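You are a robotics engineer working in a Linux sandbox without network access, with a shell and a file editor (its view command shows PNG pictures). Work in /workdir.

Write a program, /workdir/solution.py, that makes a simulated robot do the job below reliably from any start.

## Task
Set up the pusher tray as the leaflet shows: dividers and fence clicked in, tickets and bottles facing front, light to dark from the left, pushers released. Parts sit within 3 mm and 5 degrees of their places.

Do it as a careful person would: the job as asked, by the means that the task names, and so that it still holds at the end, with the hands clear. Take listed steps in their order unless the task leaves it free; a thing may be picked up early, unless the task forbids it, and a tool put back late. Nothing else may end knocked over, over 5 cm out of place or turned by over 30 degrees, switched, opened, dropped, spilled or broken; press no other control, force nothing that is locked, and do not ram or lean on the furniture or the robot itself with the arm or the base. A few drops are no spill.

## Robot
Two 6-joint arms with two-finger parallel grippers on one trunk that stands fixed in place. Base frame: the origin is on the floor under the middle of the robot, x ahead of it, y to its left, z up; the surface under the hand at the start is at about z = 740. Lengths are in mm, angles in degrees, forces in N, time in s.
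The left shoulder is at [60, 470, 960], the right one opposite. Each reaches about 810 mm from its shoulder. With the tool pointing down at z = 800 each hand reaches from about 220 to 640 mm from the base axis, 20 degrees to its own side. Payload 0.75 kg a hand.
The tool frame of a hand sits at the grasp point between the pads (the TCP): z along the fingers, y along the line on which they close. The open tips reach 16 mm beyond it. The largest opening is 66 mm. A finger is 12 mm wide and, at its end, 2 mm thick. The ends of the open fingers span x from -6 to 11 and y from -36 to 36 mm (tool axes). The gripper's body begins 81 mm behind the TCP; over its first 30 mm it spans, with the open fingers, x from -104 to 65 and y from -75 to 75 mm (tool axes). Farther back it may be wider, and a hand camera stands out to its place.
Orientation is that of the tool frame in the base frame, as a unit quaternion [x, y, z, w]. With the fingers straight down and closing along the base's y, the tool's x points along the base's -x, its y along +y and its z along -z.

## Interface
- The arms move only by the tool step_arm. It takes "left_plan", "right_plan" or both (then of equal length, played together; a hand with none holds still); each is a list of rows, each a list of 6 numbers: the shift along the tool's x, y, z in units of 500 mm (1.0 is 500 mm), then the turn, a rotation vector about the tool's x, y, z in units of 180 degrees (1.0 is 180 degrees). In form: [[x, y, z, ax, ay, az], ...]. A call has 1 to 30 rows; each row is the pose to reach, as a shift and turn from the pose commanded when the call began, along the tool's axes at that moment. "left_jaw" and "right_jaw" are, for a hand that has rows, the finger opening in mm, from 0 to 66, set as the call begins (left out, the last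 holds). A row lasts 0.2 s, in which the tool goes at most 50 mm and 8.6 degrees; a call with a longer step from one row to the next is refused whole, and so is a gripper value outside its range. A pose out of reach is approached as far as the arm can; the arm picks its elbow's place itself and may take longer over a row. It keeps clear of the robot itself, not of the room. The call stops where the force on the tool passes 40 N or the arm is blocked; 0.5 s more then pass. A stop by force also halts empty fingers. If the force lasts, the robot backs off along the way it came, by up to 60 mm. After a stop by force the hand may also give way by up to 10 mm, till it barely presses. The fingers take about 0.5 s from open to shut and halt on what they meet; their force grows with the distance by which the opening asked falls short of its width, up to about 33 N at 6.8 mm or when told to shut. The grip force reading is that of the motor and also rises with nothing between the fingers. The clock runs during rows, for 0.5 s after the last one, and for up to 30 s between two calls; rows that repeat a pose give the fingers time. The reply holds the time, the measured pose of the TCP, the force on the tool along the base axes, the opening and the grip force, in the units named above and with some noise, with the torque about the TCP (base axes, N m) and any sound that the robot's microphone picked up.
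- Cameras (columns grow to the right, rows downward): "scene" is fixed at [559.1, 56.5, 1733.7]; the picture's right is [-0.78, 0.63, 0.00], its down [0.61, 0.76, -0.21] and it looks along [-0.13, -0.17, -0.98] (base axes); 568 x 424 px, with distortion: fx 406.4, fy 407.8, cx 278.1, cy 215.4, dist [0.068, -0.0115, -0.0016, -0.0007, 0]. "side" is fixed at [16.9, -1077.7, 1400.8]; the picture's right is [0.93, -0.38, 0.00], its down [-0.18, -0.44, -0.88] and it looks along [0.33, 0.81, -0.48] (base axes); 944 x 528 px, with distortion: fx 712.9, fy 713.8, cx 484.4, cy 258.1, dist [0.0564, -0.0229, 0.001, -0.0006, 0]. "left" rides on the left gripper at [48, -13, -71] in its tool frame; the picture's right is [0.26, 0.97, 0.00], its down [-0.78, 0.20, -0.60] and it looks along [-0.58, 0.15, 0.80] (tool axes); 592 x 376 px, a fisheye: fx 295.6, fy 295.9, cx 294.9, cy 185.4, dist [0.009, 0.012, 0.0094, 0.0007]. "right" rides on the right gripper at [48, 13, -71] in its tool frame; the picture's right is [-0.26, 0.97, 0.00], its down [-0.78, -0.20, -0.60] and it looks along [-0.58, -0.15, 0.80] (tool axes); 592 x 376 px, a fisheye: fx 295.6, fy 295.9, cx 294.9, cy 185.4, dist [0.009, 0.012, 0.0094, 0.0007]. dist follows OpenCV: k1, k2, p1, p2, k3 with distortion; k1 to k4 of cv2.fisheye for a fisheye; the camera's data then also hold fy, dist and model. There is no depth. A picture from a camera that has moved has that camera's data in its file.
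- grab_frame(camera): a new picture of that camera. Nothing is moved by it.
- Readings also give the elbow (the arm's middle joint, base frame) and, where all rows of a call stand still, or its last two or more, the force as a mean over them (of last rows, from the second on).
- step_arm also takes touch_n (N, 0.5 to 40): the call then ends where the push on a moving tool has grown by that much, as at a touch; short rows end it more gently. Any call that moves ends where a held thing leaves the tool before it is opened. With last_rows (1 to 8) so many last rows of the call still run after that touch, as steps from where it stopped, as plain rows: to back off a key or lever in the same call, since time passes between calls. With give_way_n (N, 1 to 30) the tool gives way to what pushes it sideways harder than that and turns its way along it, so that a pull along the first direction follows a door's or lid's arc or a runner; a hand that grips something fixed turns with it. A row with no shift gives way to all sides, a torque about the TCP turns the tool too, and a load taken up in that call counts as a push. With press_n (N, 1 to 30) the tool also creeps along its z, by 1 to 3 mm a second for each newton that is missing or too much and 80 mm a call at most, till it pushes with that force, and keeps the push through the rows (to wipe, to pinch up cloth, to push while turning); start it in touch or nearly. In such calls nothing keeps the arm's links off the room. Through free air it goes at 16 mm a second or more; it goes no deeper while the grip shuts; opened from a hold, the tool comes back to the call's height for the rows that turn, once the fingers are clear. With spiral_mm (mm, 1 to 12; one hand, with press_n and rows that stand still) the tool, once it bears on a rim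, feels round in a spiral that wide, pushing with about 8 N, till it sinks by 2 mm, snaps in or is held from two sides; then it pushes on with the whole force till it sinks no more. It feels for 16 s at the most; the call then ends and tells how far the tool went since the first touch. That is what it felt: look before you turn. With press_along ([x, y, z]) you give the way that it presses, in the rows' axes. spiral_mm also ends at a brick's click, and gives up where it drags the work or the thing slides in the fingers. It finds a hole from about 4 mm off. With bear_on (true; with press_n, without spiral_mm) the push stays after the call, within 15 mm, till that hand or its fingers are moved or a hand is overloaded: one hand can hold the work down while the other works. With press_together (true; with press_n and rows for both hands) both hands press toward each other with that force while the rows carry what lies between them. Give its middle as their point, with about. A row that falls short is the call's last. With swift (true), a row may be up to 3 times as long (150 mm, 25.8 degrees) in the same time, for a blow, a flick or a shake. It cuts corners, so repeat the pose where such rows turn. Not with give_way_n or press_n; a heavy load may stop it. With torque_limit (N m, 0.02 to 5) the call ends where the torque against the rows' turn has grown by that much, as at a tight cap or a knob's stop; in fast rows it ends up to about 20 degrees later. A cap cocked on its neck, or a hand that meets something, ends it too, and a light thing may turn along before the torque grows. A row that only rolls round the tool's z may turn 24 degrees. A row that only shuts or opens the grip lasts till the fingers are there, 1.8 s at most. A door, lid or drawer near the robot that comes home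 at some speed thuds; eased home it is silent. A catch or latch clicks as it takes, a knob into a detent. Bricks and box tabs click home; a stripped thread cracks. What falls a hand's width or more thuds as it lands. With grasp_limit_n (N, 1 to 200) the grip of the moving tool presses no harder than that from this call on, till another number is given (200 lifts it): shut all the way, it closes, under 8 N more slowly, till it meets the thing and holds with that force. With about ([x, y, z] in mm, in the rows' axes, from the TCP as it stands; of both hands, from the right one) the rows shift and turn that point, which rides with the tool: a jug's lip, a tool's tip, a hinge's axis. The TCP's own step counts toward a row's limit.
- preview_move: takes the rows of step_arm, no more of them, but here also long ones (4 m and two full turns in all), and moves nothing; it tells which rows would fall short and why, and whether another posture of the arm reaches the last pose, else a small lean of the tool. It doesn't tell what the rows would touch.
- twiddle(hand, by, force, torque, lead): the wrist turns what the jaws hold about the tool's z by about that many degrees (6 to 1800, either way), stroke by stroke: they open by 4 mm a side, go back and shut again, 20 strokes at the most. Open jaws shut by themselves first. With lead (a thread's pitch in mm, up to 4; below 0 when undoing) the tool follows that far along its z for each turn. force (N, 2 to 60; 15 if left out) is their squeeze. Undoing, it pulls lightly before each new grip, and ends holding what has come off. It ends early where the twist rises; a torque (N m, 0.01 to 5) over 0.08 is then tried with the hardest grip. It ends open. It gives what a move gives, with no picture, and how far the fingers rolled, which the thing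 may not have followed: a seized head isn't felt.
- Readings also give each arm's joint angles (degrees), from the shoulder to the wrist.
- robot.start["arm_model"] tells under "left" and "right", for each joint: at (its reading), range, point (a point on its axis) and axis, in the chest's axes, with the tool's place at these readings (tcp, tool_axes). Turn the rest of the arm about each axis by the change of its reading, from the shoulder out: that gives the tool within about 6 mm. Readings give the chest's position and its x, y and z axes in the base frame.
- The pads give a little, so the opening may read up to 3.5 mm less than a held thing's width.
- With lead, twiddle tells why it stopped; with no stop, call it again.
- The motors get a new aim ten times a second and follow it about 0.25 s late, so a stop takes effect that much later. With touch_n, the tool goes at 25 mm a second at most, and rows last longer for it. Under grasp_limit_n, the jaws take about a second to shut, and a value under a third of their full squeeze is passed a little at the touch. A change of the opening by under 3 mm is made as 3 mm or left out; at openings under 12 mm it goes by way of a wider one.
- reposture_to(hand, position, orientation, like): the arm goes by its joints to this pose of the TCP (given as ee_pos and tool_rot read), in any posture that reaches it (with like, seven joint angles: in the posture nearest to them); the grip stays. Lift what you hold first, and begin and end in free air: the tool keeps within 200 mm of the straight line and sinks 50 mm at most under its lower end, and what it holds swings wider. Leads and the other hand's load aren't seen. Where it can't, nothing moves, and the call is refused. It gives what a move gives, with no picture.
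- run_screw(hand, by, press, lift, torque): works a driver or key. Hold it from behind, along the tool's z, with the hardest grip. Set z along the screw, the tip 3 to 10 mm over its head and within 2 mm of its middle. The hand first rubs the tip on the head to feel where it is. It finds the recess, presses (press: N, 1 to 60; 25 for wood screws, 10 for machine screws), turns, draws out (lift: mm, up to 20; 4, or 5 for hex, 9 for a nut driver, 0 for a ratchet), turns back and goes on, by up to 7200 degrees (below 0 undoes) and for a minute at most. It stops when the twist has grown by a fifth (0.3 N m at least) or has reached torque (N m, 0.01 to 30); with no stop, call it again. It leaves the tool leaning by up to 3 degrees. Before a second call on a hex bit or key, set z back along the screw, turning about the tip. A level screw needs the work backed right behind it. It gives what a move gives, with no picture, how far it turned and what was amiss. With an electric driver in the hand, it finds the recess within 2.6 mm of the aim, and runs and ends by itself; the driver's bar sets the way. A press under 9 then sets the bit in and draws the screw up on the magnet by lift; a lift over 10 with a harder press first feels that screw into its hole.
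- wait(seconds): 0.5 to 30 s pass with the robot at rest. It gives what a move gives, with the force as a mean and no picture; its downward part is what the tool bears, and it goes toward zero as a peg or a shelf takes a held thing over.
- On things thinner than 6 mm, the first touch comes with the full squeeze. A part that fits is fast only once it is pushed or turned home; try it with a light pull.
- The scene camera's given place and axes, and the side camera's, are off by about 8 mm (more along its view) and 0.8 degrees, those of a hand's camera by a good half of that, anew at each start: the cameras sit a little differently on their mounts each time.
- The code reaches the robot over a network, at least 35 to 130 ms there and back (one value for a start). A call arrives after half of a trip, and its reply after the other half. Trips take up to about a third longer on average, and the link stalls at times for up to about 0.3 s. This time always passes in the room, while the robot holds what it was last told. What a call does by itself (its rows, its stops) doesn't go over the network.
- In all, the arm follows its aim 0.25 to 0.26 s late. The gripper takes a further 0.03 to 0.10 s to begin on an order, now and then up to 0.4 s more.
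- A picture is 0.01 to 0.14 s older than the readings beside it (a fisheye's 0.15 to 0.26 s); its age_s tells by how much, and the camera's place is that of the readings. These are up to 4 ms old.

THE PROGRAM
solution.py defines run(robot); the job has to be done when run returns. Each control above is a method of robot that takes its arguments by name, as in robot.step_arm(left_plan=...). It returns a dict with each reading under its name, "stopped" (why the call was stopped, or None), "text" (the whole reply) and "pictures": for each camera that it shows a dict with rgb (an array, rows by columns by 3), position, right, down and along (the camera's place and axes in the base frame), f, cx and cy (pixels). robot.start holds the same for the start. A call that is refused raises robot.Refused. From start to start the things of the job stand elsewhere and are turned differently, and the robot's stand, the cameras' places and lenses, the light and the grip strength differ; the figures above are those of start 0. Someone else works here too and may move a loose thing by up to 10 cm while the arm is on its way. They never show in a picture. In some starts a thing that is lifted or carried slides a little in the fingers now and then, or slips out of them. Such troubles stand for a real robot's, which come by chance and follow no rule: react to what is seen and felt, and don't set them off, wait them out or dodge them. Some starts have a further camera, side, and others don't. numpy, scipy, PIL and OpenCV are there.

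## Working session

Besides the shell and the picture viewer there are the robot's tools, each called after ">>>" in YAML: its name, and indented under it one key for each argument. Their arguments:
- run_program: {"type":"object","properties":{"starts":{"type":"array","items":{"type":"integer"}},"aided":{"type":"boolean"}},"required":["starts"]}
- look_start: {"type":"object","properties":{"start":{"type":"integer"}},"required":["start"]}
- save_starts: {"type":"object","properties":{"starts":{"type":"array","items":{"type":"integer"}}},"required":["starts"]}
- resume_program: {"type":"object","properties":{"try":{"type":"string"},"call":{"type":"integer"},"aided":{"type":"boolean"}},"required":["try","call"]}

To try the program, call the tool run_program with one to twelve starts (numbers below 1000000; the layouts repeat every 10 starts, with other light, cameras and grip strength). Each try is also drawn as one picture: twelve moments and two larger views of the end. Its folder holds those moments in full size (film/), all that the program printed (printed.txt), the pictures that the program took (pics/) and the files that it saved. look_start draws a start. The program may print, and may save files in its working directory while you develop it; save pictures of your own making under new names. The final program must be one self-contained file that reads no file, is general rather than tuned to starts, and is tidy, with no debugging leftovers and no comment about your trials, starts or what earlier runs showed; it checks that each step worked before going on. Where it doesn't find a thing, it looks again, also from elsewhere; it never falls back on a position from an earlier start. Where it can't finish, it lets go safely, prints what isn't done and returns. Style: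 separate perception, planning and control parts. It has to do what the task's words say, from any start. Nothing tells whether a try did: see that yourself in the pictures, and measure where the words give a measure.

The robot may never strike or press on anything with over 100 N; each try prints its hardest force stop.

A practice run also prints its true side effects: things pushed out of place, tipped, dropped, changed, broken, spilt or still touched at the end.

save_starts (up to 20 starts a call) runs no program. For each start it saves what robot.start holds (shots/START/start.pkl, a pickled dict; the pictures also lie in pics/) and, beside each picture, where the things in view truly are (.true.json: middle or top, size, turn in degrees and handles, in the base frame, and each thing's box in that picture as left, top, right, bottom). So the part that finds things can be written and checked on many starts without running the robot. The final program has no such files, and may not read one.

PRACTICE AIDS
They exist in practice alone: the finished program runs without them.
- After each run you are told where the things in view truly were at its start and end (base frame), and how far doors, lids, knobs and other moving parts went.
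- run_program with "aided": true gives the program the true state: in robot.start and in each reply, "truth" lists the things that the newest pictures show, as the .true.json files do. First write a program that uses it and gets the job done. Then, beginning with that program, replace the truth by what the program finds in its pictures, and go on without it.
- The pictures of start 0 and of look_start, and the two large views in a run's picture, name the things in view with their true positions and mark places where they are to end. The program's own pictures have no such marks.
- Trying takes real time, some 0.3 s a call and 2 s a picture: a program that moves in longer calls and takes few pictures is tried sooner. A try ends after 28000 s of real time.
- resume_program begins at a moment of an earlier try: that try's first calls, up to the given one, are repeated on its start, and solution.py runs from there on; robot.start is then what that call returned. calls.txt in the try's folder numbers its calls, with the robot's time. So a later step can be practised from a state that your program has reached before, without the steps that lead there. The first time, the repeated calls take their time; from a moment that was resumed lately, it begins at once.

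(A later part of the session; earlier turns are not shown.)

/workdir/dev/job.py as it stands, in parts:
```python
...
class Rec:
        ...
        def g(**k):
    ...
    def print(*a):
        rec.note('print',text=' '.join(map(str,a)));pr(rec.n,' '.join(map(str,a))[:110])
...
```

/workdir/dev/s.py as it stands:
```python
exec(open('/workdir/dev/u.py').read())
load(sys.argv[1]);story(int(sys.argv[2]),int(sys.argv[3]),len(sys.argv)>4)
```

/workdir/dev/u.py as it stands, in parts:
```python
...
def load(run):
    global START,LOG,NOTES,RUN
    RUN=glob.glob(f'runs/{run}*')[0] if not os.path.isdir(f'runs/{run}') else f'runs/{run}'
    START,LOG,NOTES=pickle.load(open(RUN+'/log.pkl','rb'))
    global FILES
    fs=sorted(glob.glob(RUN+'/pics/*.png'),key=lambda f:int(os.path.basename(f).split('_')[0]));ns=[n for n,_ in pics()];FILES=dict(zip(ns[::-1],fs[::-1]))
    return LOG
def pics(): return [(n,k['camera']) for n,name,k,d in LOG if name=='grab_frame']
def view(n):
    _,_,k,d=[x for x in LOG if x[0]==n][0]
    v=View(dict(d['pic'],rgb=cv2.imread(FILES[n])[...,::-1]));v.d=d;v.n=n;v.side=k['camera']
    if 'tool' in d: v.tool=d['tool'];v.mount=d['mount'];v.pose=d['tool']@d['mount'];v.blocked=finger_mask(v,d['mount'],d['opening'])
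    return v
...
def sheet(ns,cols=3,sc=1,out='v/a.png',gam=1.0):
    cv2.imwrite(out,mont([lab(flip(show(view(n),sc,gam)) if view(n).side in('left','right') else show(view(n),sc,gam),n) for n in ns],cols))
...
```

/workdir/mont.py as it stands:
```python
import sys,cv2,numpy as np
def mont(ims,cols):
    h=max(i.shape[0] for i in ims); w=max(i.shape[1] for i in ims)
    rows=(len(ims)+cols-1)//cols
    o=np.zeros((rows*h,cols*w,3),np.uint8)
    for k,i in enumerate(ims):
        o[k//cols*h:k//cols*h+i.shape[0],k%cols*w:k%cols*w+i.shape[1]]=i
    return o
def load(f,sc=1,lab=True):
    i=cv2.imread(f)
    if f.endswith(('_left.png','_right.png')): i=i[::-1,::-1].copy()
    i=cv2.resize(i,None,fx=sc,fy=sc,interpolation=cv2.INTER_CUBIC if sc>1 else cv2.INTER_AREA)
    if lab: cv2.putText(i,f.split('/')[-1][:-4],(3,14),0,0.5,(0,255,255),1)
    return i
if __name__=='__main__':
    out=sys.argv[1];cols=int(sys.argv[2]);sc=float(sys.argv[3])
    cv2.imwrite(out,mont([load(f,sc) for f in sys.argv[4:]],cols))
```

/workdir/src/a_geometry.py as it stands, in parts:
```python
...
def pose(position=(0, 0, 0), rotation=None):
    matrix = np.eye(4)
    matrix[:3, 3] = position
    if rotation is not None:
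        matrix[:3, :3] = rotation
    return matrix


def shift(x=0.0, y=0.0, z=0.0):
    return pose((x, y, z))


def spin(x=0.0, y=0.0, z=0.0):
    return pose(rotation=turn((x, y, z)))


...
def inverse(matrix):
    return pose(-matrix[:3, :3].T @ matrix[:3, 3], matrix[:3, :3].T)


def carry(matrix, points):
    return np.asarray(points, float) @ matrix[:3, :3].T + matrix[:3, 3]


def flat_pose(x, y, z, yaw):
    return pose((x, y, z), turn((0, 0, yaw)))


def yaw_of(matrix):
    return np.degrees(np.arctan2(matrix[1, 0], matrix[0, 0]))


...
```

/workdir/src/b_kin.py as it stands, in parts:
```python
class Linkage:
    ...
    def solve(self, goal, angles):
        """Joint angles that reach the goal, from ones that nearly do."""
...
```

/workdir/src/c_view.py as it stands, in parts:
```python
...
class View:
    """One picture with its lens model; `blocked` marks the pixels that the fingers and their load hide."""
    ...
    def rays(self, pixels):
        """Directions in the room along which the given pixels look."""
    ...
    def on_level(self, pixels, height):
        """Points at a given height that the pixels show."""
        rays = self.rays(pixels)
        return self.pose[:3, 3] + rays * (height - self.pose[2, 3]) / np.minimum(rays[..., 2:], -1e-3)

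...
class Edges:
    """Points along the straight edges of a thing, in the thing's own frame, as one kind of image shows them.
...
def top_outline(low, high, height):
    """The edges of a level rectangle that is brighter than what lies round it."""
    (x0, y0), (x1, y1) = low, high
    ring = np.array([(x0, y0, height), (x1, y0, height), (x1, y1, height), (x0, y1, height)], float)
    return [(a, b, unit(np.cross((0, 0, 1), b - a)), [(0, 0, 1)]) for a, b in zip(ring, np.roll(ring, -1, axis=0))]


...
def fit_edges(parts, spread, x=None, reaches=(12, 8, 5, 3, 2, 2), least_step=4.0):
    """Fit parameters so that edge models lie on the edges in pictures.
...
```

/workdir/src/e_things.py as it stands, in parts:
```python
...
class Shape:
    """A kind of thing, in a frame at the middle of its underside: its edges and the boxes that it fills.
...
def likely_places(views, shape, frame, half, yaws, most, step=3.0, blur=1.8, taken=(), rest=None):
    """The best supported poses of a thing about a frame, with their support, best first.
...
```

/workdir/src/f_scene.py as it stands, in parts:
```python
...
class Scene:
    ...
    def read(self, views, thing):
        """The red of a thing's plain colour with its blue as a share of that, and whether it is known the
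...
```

>>> run_program:
  starts: [45,48,49]
  aided: true

```text
start 45: the program ran to its end; ended at 1059 s after 666 calls; force stops 0; side effects: none; picture: runs/014_start45/film.png
truly, at the start (base frame, mm): pusher tray middle [406.0, -64.0, 749.0], turned -82.0 degrees; ivory price ticket middle [316.0, 162.0, 766.0], turned -97.0 degrees; flat ivory foundation bottle middle [333.0, -217.0, 787.0], turned -59.0 degrees; flat ivory foundation bottle middle [435.0, -412.0, 787.0], turned -80.0 degrees; flat ivory foundation bottle middle [473.0, -318.0, 787.0], turned -81.0 degrees; tan price ticket middle [308.0, 93.0, 766.0], turned -97.0 degrees; flat tan foundation bottle middle [347.0, -315.0, 787.0], turned -121.0 degrees; flat tan foundation bottle middle [430.0, -217.0, 787.0], turned -91.0 degrees; flat tan foundation bottle middle [494.0, -390.0, 787.0], turned -73.0 degrees; cocoa price ticket middle [324.0, 232.0, 766.0], turned -97.0 degrees; flat cocoa foundation bottle middle [276.0, -282.0, 787.0], turned -82.0 degrees; flat cocoa foundation bottle middle [408.0, -342.0, 787.0], turned -80.0 degrees; flat cocoa foundation bottle middle [484.0, -213.0, 787.0], turned -92.0 degrees; lane divider middle [561.0, 278.0, 759.0], turned -67.0 degrees; lane divider middle [542.0, 199.0, 759.0], turned -91.0 degrees; lane divider middle [540.0, 149.0, 759.0], turned -89.0 degrees
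truly, at the end (base frame, mm): pusher tray middle [406.0, -64.0, 749.0], turned -82.0 degrees; ivory price ticket middle [301.0, -27.0, 767.0], turned -82.0 degrees; flat ivory foundation bottle middle [337.0, -21.0, 805.0], turned -82.0 degrees; flat ivory foundation bottle middle [389.0, -14.0, 805.0], turned -82.0 degrees; flat ivory foundation bottle middle [363.0, -18.0, 805.0], turned -82.0 degrees; tan price ticket middle [308.0, -78.0, 767.0], turned -82.0 degrees; flat tan foundation bottle middle [370.0, -69.0, 805.0], turned -82.0 degrees; flat tan foundation bottle middle [345.0, -73.0, 805.0], turned -82.0 degrees; flat tan foundation bottle middle [396.0, -66.0, 805.0], turned -82.0 degrees; cocoa price ticket middle [316.0, -130.0, 767.0], turned -82.0 degrees; flat cocoa foundation bottle middle [378.0, -123.0, 805.0], turned -82.0 degrees; flat cocoa foundation bottle middle [403.0, -118.0, 805.0], turned -82.0 degrees; flat cocoa foundation bottle middle [352.0, -125.0, 805.0], turned -82.0 degrees; lane divider middle [412.0, 16.0, 771.0], turned -82.0 degrees; lane divider middle [420.0, -36.0, 771.0], turned -82.0 degrees; lane divider middle [427.0, -87.0, 771.0], turned -82.0 degrees
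calls 666 cpu 136

start 48: the program ran to its end; ended at 1499 s after 745 calls; force stops 2, the hardest at 40 N; side effects: none; picture: runs/014_start48/film.png
truly, at the start (base frame, mm): pusher tray middle [447.0, -39.0, 749.0], turned -95.0 degrees; ivory price ticket middle [298.0, 194.0, 766.0], turned -83.0 degrees; flat ivory foundation bottle middle [345.0, -237.0, 787.0], turned -97.0 degrees; flat ivory foundation bottle middle [420.0, -399.0, 787.0], turned -93.0 degrees; flat ivory foundation bottle middle [549.0, -327.0, 787.0], turned -87.0 degrees; tan price ticket middle [307.0, 124.0, 766.0], turned -83.0 degrees; flat tan foundation bottle middle [282.0, -222.0, 787.0], turned -90.0 degrees; flat tan foundation bottle middle [405.0, -206.0, 787.0], turned -73.0 degrees; flat tan foundation bottle middle [472.0, -320.0, 787.0], turned -71.0 degrees; cocoa price ticket middle [290.0, 263.0, 766.0], turned -83.0 degrees; flat cocoa foundation bottle middle [302.0, -410.0, 787.0], turned -83.0 degrees; flat cocoa foundation bottle middle [341.0, -318.0, 787.0], turned -68.0 degrees; flat cocoa foundation bottle middle [464.0, -195.0, 787.0], turned -66.0 degrees; lane divider middle [480.0, 287.0, 759.0], turned -86.0 degrees; lane divider middle [537.0, 236.0, 759.0], turned -80.0 degrees; lane divider middle [476.0, 145.0, 759.0], turned -95.0 degrees
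truly, at the end (base frame, mm): pusher tray middle [447.0, -39.0, 749.0], turned -95.0 degrees; ivory price ticket middle [353.0, 22.0, 767.0], turned -95.0 degrees; flat ivory foundation bottle middle [390.0, 19.0, 805.0], turned -95.0 degrees; flat ivory foundation bottle middle [422.0, -400.0, 787.0], turned -93.0 degrees; flat ivory foundation bottle middle [418.0, 14.0, 805.0], turned -95.0 degrees; tan price ticket middle [349.0, -30.0, 767.0], turned -95.0 degrees; flat tan foundation bottle middle [417.0, -34.0, 805.0], turned -95.0 degrees; flat tan foundation bottle middle [388.0, -33.0, 805.0], turned -95.0 degrees; flat tan foundation bottle middle [451.0, -320.0, 787.0], turned -70.0 degrees; cocoa price ticket middle [344.0, -82.0, 767.0], turned -95.0 degrees; flat cocoa foundation bottle middle [302.0, -410.0, 787.0], turned -83.0 degrees; flat cocoa foundation bottle middle [410.0, -88.0, 805.0], turned -97.0 degrees; flat cocoa foundation bottle middle [383.0, -85.0, 805.0], turned -98.0 degrees; lane divider middle [471.0, 37.0, 771.0], turned -95.0 degrees; lane divider middle [466.0, -15.0, 771.0], turned -95.0 degrees; lane divider middle [462.0, -66.0, 771.0], turned -95.0 degrees
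309 retry tan ticket
340 retry ivory ticket
524 Trouble: the right hand cannot reach [466.   9. 913.]
559 find tan bottle LOST
570 find tan bottle LOST
581 find tan bottle LOST
581 Trouble: the tan bottle cannot be found
594 find tan bottle LOST
605 find tan bottle LOST
616 find tan bottle (array([391., -36., 804.]), 0, -27)
624 Trouble: the tan bottle is not where it was
640 find tan bottle LOST
651 find tan bottle LOST
662 find tan bottle (array([ 612., -134.,  763.]), 92, 2)
679 Trouble: the right arm was stopped: stopped in row 26 (right hand): the force on the tool passed its limit at 
727 Trouble: the right arm was stopped: stopped in row 23 (right hand): the force on the tool passed its limit at 
745 Not done: tan bottle 1, ivory bottle 3, tan bottle 3, cocoa bottle 3, release of 3 pushers
calls 745 cpu 483

start 49: the program ran to its end; ended at 1013 s after 619 calls; force stops 0; side effects: none; picture: runs/014_start49/film.png
truly, at the start (base frame, mm): pusher tray middle [397.0, -43.0, 749.0], turned -89.0 degrees; ivory price ticket middle [301.0, 175.0, 766.0], turned -104.0 degrees; flat ivory foundation bottle middle [293.0, -212.0, 787.0], turned -87.0 degrees; flat ivory foundation bottle middle [408.0, -379.0, 787.0], turned -107.0 degrees; flat ivory foundation bottle middle [500.0, -312.0, 787.0], turned -115.0 degrees; tan price ticket middle [283.0, 107.0, 766.0], turned -104.0 degrees; flat tan foundation bottle middle [332.0, -314.0, 787.0], turned -102.0 degrees; flat tan foundation bottle middle [357.0, -209.0, 787.0], turned -87.0 degrees; flat tan foundation bottle middle [569.0, -364.0, 787.0], turned -73.0 degrees; cocoa price ticket middle [318.0, 243.0, 766.0], turned -104.0 degrees; flat cocoa foundation bottle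 middle [299.0, -408.0, 787.0], turned -115.0 degrees; flat cocoa foundation bottle middle [418.0, -186.0, 787.0], turned -104.0 degrees; flat cocoa foundation bottle middle [414.0, -266.0, 787.0], turned -105.0 degrees; lane divider middle [495.0, 308.0, 759.0], turned -97.0 degrees; lane divider middle [571.0, 232.0, 759.0], turned -63.0 degrees; lane divider middle [505.0, 155.0, 759.0], turned -90.0 degrees
truly, at the end (base frame, mm): pusher tray middle [397.0, -43.0, 749.0], turned -89.0 degrees; ivory price ticket middle [297.0, 8.0, 767.0], turned -90.0 degrees; flat ivory foundation bottle middle [333.0, 8.0, 805.0], turned -89.0 degrees; flat ivory foundation bottle middle [385.0, 9.0, 805.0], turned -89.0 degrees; flat ivory foundation bottle middle [359.0, 10.0, 805.0], turned -89.0 degrees; tan price ticket middle [298.0, -43.0, 767.0], turned -89.0 degrees; flat tan foundation bottle middle [360.0, -42.0, 805.0], turned -89.0 degrees; flat tan foundation bottle middle [334.0, -44.0, 805.0], turned -89.0 degrees; flat tan foundation bottle middle [386.0, -44.0, 805.0], turned -89.0 degrees; cocoa price ticket middle [298.0, -96.0, 767.0], turned -89.0 degrees; flat cocoa foundation bottle middle [387.0, -97.0, 805.0], turned -89.0 degrees; flat cocoa foundation bottle middle [335.0, -96.0, 805.0], turned -89.0 degrees; flat cocoa foundation bottle middle [361.0, -97.0, 805.0], turned -89.0 degrees; lane divider middle [413.0, 35.0, 771.0], turned -90.0 degrees; lane divider middle [413.0, -17.0, 771.0], turned -90.0 degrees; lane divider middle [414.0, -69.0, 771.0], turned -90.0 degrees
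calls 619 cpu 133
```

```bash
cd /workdir && python3 dev/s.py 014_start48 505 545 m | cut -c1-150 | grep -v "measure_tray\|look_at_load" | head -50; python3 - <<'E'
exec(open('/workdir/dev/u.py').read())
load('014_start48');print([n for n,_ in pics() if 505<n<690])
E
```

```text
505 ['follow', 'move'] 428.4 -92.4 857.0 miss 0.2 0.1 1.0 F 1.6 1.7 2.4 w 20.6  
506 ['follow', 'move'] 415.0 -91.0 853.9 miss 0.7 0.1 -1.2 F 11.5 11.1 -3.2 w 20.6  
507 ['follow', 'move'] 415.0 -91.0 852.9 miss 0.8 0.2 1.3 F 1.2 1.5 -0.3 w 20.6  
508 ['press', 'lower'] 415.1 -91.3 851.5  F 2.0 2.0 5.6 w 20.6  
509 ['press', 'let_go'] 415.2 -91.3 851.6  F 3.3 3.3 -1.7 w 20.6  
510 ['grip', 'let_go'] 415.2 -91.3 851.6  F -1.9 -2.0 -0.3 w 33.6  
511 ['follow', 'move'] 415.4 -91.6 885.6 miss 0.2 -0.2 -0.0 F -0.3 -0.9 -5.3 w 33.6  
512 ['follow', 'move'] 379.4 -89.2 927.6 miss 0.1 0.3 1.0 F 9.4 10.8 -0.2 w 65.5  
513    bottle check_placed 0.89/55 | d 0.8 -0.1 0.0 0.2 -0.1 -1.6 | err 0.7 -0.3 0.3 0.1 -0.0 0.5
513 PICK right ivory bottle -> ivory bottle 3 p25 h10 422.7 -401.6 740.0
514 ['follow', 'move'] 341.0 -408.7 909.5 miss 2.8 1.7 1.5 F 6.2 3.5 -0.3 w 65.5  
515    bottle measure 1.00/114 | d 0.5 0.0 0.1 0.1 0.1 0.6 | err 2.5 0.7 0.1 0.1 0.1 0.1
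515    bottle is_gone 1.00/64 | d 1.0 0.2 -0.0 -0.0 -0.0 -0.7 | err 2.9 0.1 -0.0 -0.0 -0.0 0.1
515    bottle is_gone 0.00/0 | d 0.0 0.0 0.0 0.0 0.0 0.0 | err 2.5 -0.8 0.0 0.0 0.0 2.0
516 ['grip', 'pick'] 340.9 -408.3 909.5  F 6.0 4.1 -0.2 w 51.7  
517 ['follow', 'move'] 424.6 -401.5 865.0 miss 1.4 0.3 -2.1 F -7.3 -0.0 0.9 w 51.7  
518    bottle measure 0.84/188 | d 0.4 0.1 -0.5 -0.1 0.3 -0.1 | err 2.9 0.7 -0.5 -0.0 0.3 0.0
519 ['follow', 'move'] 425.9 -401.0 854.9 miss 1.8 0.7 0.3 F 1.7 -0.0 4.1 w 33.6  
520 ['follow', 'move'] 425.5 -401.7 832.9 miss 1.4 -0.0 0.4 F 1.4 1.6 3.4 w 33.6  
521 ['grip', 'pick'] 425.5 -403.4 832.7  F 0.8 0.7 4.0 w 20.8  
522 ['follow', 'move'] 425.6 -404.1 855.9 miss 0.1 -0.7 -1.8 F -1.2 1.2 -7.6 w 20.8  
523 ['follow', 'move'] 425.2 -404.7 953.3 miss -0.3 -0.6 -2.7 F -0.3 1.0 -6.6 w 20.8  
524 ['follow', 'move'] 451.8 -6.8 954.5 miss -1.7 -0.1 -1.4 F -9.5 -15.4 -3.7 w 20.8  
524 PRINT Trouble: the right hand cannot reach [466.   9. 913.]
525 ['follow', 'move'] 448.9 -10.9 960.1 miss -0.3 -1.0 -0.8 F 10.3 16.2 0.1 w 20.8  
526 ['follow', 'move'] 425.7 -400.3 958.8 miss 0.2 1.2 -2.1 F 8.1 3.5 -0.5 w 20.8  
527 ['follow', 'move'] 425.5 -401.7 859.8 miss 0.1 -0.2 -1.1 F 1.7 0.5 3.2 w 20.8  
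529 ['follow', 'move'] 426.7 -400.3 849.5 miss 0.1 1.0 -0.2 F 1.8 0.7 3.2 w 20.8  
530 ['follow', 'move'] 428.0 -402.3 832.9 miss 1.4 -1.0 0.8 F 1.9 -0.0 4.5 w 20.8  
531 ['press', 'set_down'] 428.1 -402.2 832.9  F -1.5 0.7 4.0 w 20.8  
532 ['press', 'let_go'] 428.0 -402.3 832.9  F -3.9 0.6 -1.9 w 20.8  
533 ['grip', 'let_go'] 429.6 -402.3 833.6  F 1.2 0.1 -0.6 w 33.8  
534 ['follow', 'move'] 429.4 -402.9 867.3 miss -0.2 -0.6 -0.3 F -1.1 0.7 -6.4 w 33.8  
535 ['follow', 'move'] 346.5 -412.0 907.8 miss 2.3 -0.4 -0.2 F 6.9 -0.4 -0.7 w 65.7  
536    bottle measure 1.00/114 | d 1.5 -1.0 0.5 -0.0 -0.0 -0.1 | err 2.3 0.7 -0.0 -0.0 0.3 -0.0
537 ['follow', 'move'] 329.8 -400.1 1058.7 miss -0.2 -0.1 -1.3 F -6.5 -0.8 -4.8 w 65.7  
539 ['follow', 'move'] 285.1 -443.2 958.7 miss 0.6 -0.5 1.1 F 6.2 2.6 1.4 w 65.7  
541 ['follow', 'move'] 279.8 -485.8 944.3 miss 0.5 -0.3 0.1 F 1.5 0.2 2.8 w 65.7  
543 ['follow', 'move'] 275.3 -504.7 934.5 miss 0.8 -0.2 1.0 F 6.2 -1.4 2.2 w 65.7  
545 ['follow', 'move'] 296.0 -367.8 958.2 miss -0.5 -0.7 -0.1 F -4.4 -5.6 -2.2 w 65.7  
[513, 515, 518, 528, 536, 540, 542, 544, 546, 548, 550, 552, 554, 557, 559, 562, 564, 566, 568, 570, 573, 575, 577, 579, 581, 585, 587, 589, 592, 594, 597, 599, 601, 603, 605, 608, 610, 612, 614, 616, 619, 621, 624, 631, 633, 635, 638, 640, 643, 645, 647, 649, 651, 654, 656, 658, 660, 662, 664, 667, 675, 677, 683]
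```

```bash
cd /workdir && python3 dev/s.py 014_start48 548 549 | cut -c1-100 | awk '{print $2,$3,$4}' | tr '\n' ';'; python3 - <<'E'
exec(open('/workdir/dev/u.py').read())
load('014_start48');sheet([540,544,548,654,658,667],3,0.8)
E
```

```text
tray measure_tray 0.56/576;bottle is_gone 0.87/452;bottle is_gone 0.89/465;bottle is_gone 0.93/15;bottle is_gone 0.38/16;bottle is_gone 0.44/57;bottle is_gone 0.67/524;bottle is_gone 0.16/75;bottle is_gone 0.50/88;bottle is_gone 0.26/171;ticket is_gone 0.64/95;ticket is_gone 0.95/44;ticket is_gone 0.89/45;
```

View /workdir/v/a.png

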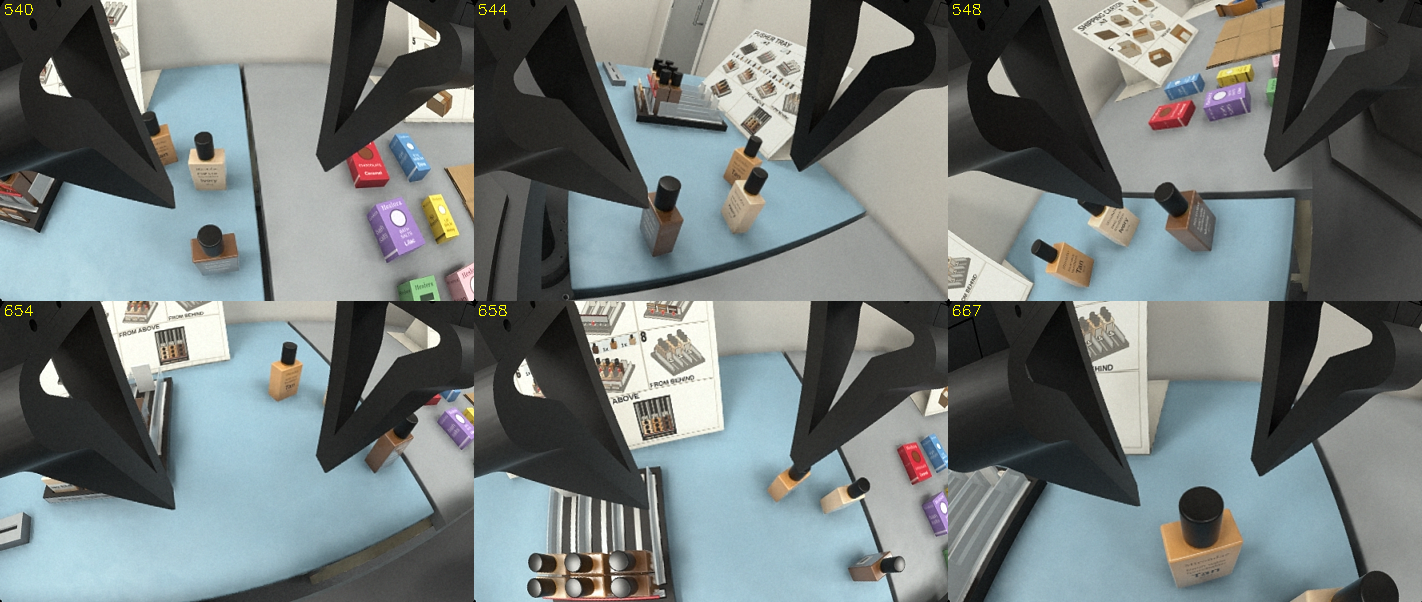

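```bash
cd /workdir && python3 dev/s.py 014_start48 662 680 m | cut -c1-140 | grep -v "is_gone\|measure" | tail -8; cat > dev/k1.py <<'E'
exec(open('/workdir/dev/u.py').read())
def vw(c):
    d=json.load(open(f'start0/pics/000_{c}.json'));return View(dict(d,rgb=cv2.imread(f'start0/pics/000_{c}.png')[...,::-1]))
a,b=vw('scene'),vw('side')
def tri(p,q):
    A=np.zeros((3,3));B=np.zeros(3)
    for v,x in((a,p),(b,q)):
        r=v.rays(x);M=np.eye(3)-np.outer(r,r);A+=M;B+=M@v.pose[:3,3]
    return np.linalg.solve(A,B)
print(tri((85,235),(723,155)),a.on_level((196,256),740),b.on_level((630,295),740),a.on_level((290,420),740))
load('014_start48');ns=[n for n,_ in pics()];print(ns[:40]);sheet([ns[4],ns[23],ns[25],ns[26],ns[28],ns[30]],3,0.9)
E
python3 dev/k1.py
```

```text
675    bottle look_at_load 0.45/96 | d -11.7 -2.5 2.7 -1.2 7.4 6.0 | err -5.1 1.0 2.5 0.9 5.2 9.4
676 ['follow', 'move'] 415.7 -33.3 940.5 miss 10.2 5.2 44.9 F 0.9 1.7 33.0 w 21.4  
677    bottle look_at_load 0.08/93 | d 1.9 -0.4 0.7 -0.2 -0.7 0.7 | err 11.8 6.6 -3.7 4.1 -4.0 5.8
677    bottle look_at_load 0.18/91 | d -1.0 -1.3 7.5 -0.9 -1.4 5.1 | err 8.6 4.9 2.8 3.2 -4.9 10.1
678 ['follow', 'move'] 415.5 -31.8 934.2 miss 10.2 6.8 45.5 F -2.9 -6.0 31.1 w 21.6  
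679 ['follow', 'move'] 417.0 -29.7 932.6  F -4.9 -6.3 38.5 w 21.4  stopped in row 26 (right hand): the force on the tool passed its limit at
679 PRINT Trouble: the right arm was stopped: stopped in row 26 (right hand): the force on the tool passed its limit at 40 N (the readings a
680 ['follow', 'move'] 416.7 -28.7 966.4 miss -0.2 1.0 4.8 F -0.6 0.1 -6.0 w 21.2  
[ 747.35 -252.05 1013.72] [ 642.17 -159.58  740.  ] [ 659.67 -177.55  740.  ] [694.24 266.14 740.  ]
[3, 5, 9, 11, 13, 15, 17, 19, 21, 23, 25, 27, 29, 31, 34, 36, 38, 40, 42, 44, 46, 48, 51, 54, 56, 58, 60, 62, 64, 67, 69, 71, 73, 75, 78, 81, 87, 92, 100, 103]
```

View /workdir/v/a.png

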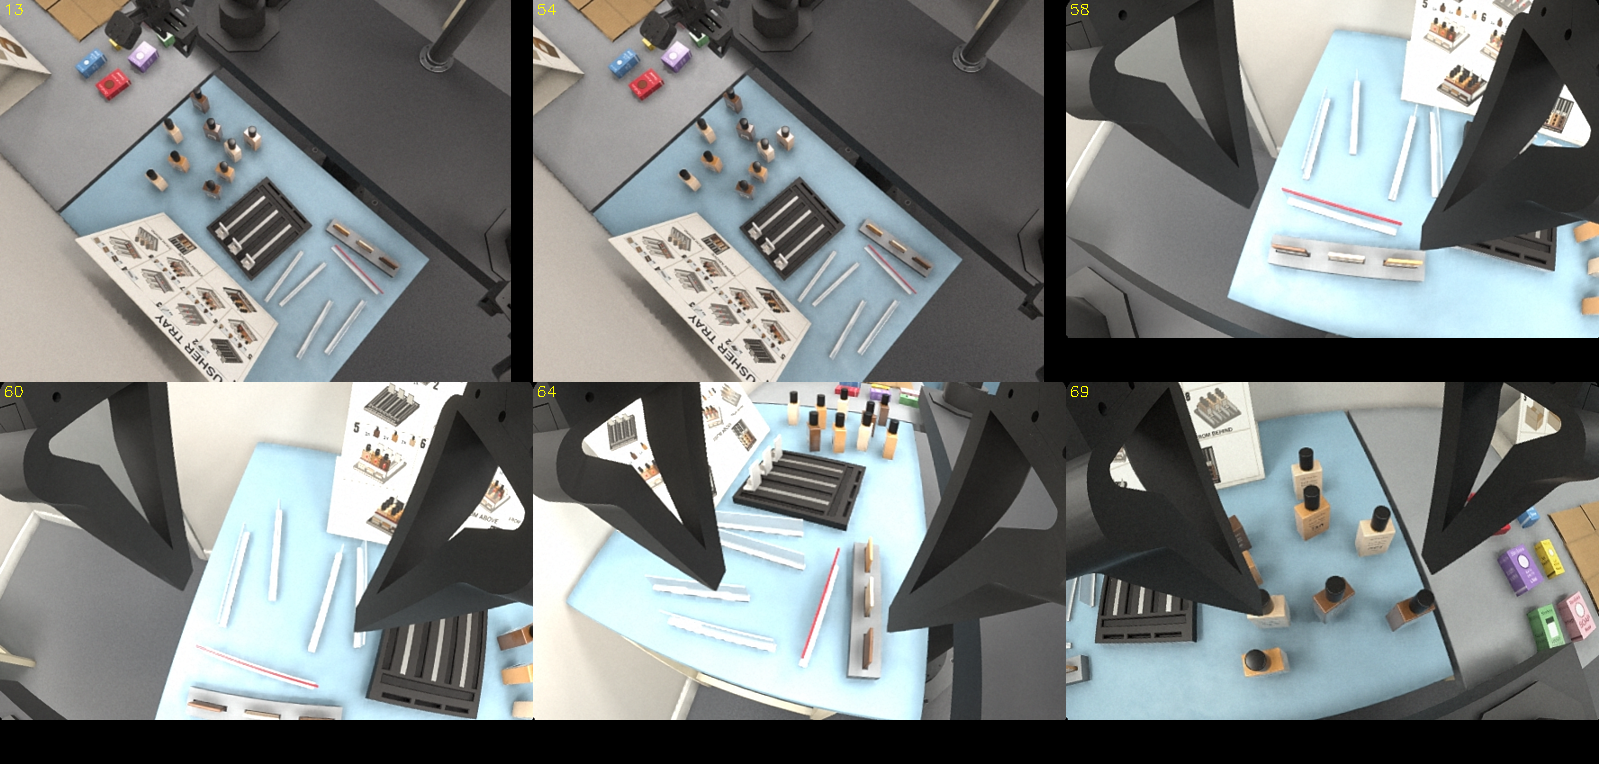

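```bash
cd /workdir && cat > dev/k2.py <<'E'
exec(open('/workdir/dev/u.py').read())
load('014_start48');un=lambda p:np.array([591,375])-np.array(p)/.9
R=view(69).on_level(un((1266-1066,479-382)),740);L=view(58).on_level(un((1402-1066,100)),740);print(L,R)
def board(W,Ln): return Edges('pale',top_outline((0,-W/2),(Ln,W/2),0),12.0)
for r in ('014_start48','014_start45','014_start49','013_start40','013_start41','013_start42','013_start43','013_start46','013_start47'):
    load(r);n1=[n for n,t,k in NOTES if t=='check divider 4'][0];n0=[n for n,t,k in NOTES if t=='check survey'][0]
    V=[view(n) for n,c in pics() if n0<n<=n1 and c!='scene'];W,Ln=390,300
    sh=Shape('b',[Edges('pale',[(carry(spin(y=-65),a),carry(spin(y=-65),b),carry(spin(y=-65),c),()) for a,b,c,d in top_outline((0,-W/2),(60,W/2),0)[0:1]+top_outline((0,-W/2),(60,W/2),0)[2:]],12.0)],[((0,-W/2,0),(30,W/2,60))],20,{})
    t0=time.time();g,s=likely_places(V,sh,shift(640,0,740),(90,120),np.arange(-20,21,2),1,5.0,3.0)[0];t0=time.time()-t0
    e=board(W,Ln)
    def place(x,v):
        S=np.diag([1+x[6]/Ln,1+x[5]/W,1,1]);return inverse(v.pose)@g@flat_pose(*x[:4])@spin(y=-65+x[4])@S
    f=fit_edges([(v,e,lambda x,v=v:place(x,v),()) for v in V],(10,10,10,2,5,20,20),reaches=(20,20,16,12,8,5,3,2,2))
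    print(r,g[:2,3],round(yaw_of(g)),'%.2f'%s,f.x,'%.2f'%f.share,'%.1fs'%t0)
E
python3 dev/k2.py
```

```text
[599.64 155.17 740.  ] [ 602.46 -263.22  740.  ]
014_start48 [600. -65.] 0 0.54 [-0.04 -0.07  3.82  0.49  3.06  2.11 -1.02] 0.65 1.0s
014_start45 [ 560. -110.] -4 0.55 [-0.29 -0.91  3.72  1.26  4.52  3.11  1.12] 0.66 1.4s
014_start49 [595. -40.] 0 0.55 [  1.99   5.     1.28   0.02   2.75 -14.25   1.44] 0.60 1.0s
013_start40 [610. -45.] 2 0.52 [-0.92 -1.73  4.8  -0.76  4.76 -8.2   0.48] 0.70 1.1s
013_start41 [560. -95.] 0 0.35 [-4.51  2.41  4.8   1.59 -1.47  4.74 -4.51] 0.36 1.6s
013_start42 [590. -65.] 0 0.55 [-2.75 -2.37  3.79  0.65  3.92  4.41  0.12] 0.68 0.9s
013_start43 [605. -45.] -2 0.54 [-1.67  2.08  4.03  0.85  3.28 -2.26 -0.17] 0.68 1.2s
013_start46 [595. -75.] 0 0.55 [-4.18  6.82  4.45 -0.26  2.04 19.92 -2.  ] 0.73 1.0s
013_start47 [635. -50.] -4 0.37 [-2.55 -0.77  4.12 -0.34  3.31  1.56 -1.4 ] 0.40 0.9s
```

```bash
cd /workdir && sed -i 's/W,Ln=390,300/W,Ln=420,300/; s/y=-65/y=-61/g; s/shift(640,0,740),(90,120)/shift(620,-50,744),(110,130)/; s/np.arange(-20,21,2)/np.arange(-12,13,2)/' dev/k2.py && python3 dev/k2.py
```

```text
[599.64 155.17 740.  ] [ 602.46 -263.22  740.  ]
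014_start48 [600. -50.] 0 0.62 [-0.13 -1.03 -0.11  0.49 -0.72  0.11 -0.78] 0.78 0.9s
014_start45 [ 560. -125.] -2 0.58 [-1.64  0.79  1.59 -0.82  1.01 -0.21  0.1 ] 0.90 1.1s
014_start49 [595. -55.] 0 0.65 [ 1.3  -2.9  -1.38 -0.02 -0.85  1.68  0.64] 0.80 1.1s
013_start40 [610. -25.] 0 0.59 [-1.46 -1.83  1.07  1.28  0.82  1.76 -0.  ] 0.90 0.9s
013_start41 [ 560. -180.] 2 0.52 [-1.67  1.27  0.06 -0.43  0.77  1.04  1.43] 0.85 0.8s
013_start42 [585. -55.] 0 0.63 [1.7  0.99 0.47 0.64 0.43 0.96 0.09] 0.88 0.8s
013_start43 [605. -60.] -2 0.60 [-2.2   0.83  0.62  0.93  0.04 -0.25 -0.07] 0.90 0.8s
013_start46 [590. -60.] 0 0.65 [ 0.44 -2.88  0.73 -0.35  0.92  0.03  1.21] 0.79 0.7s
013_start47 [ 625. -170.] -4 0.52 [-1.95 -5.36  1.12 -0.15  1.09 -0.5  -0.04] 0.87 0.7s
```

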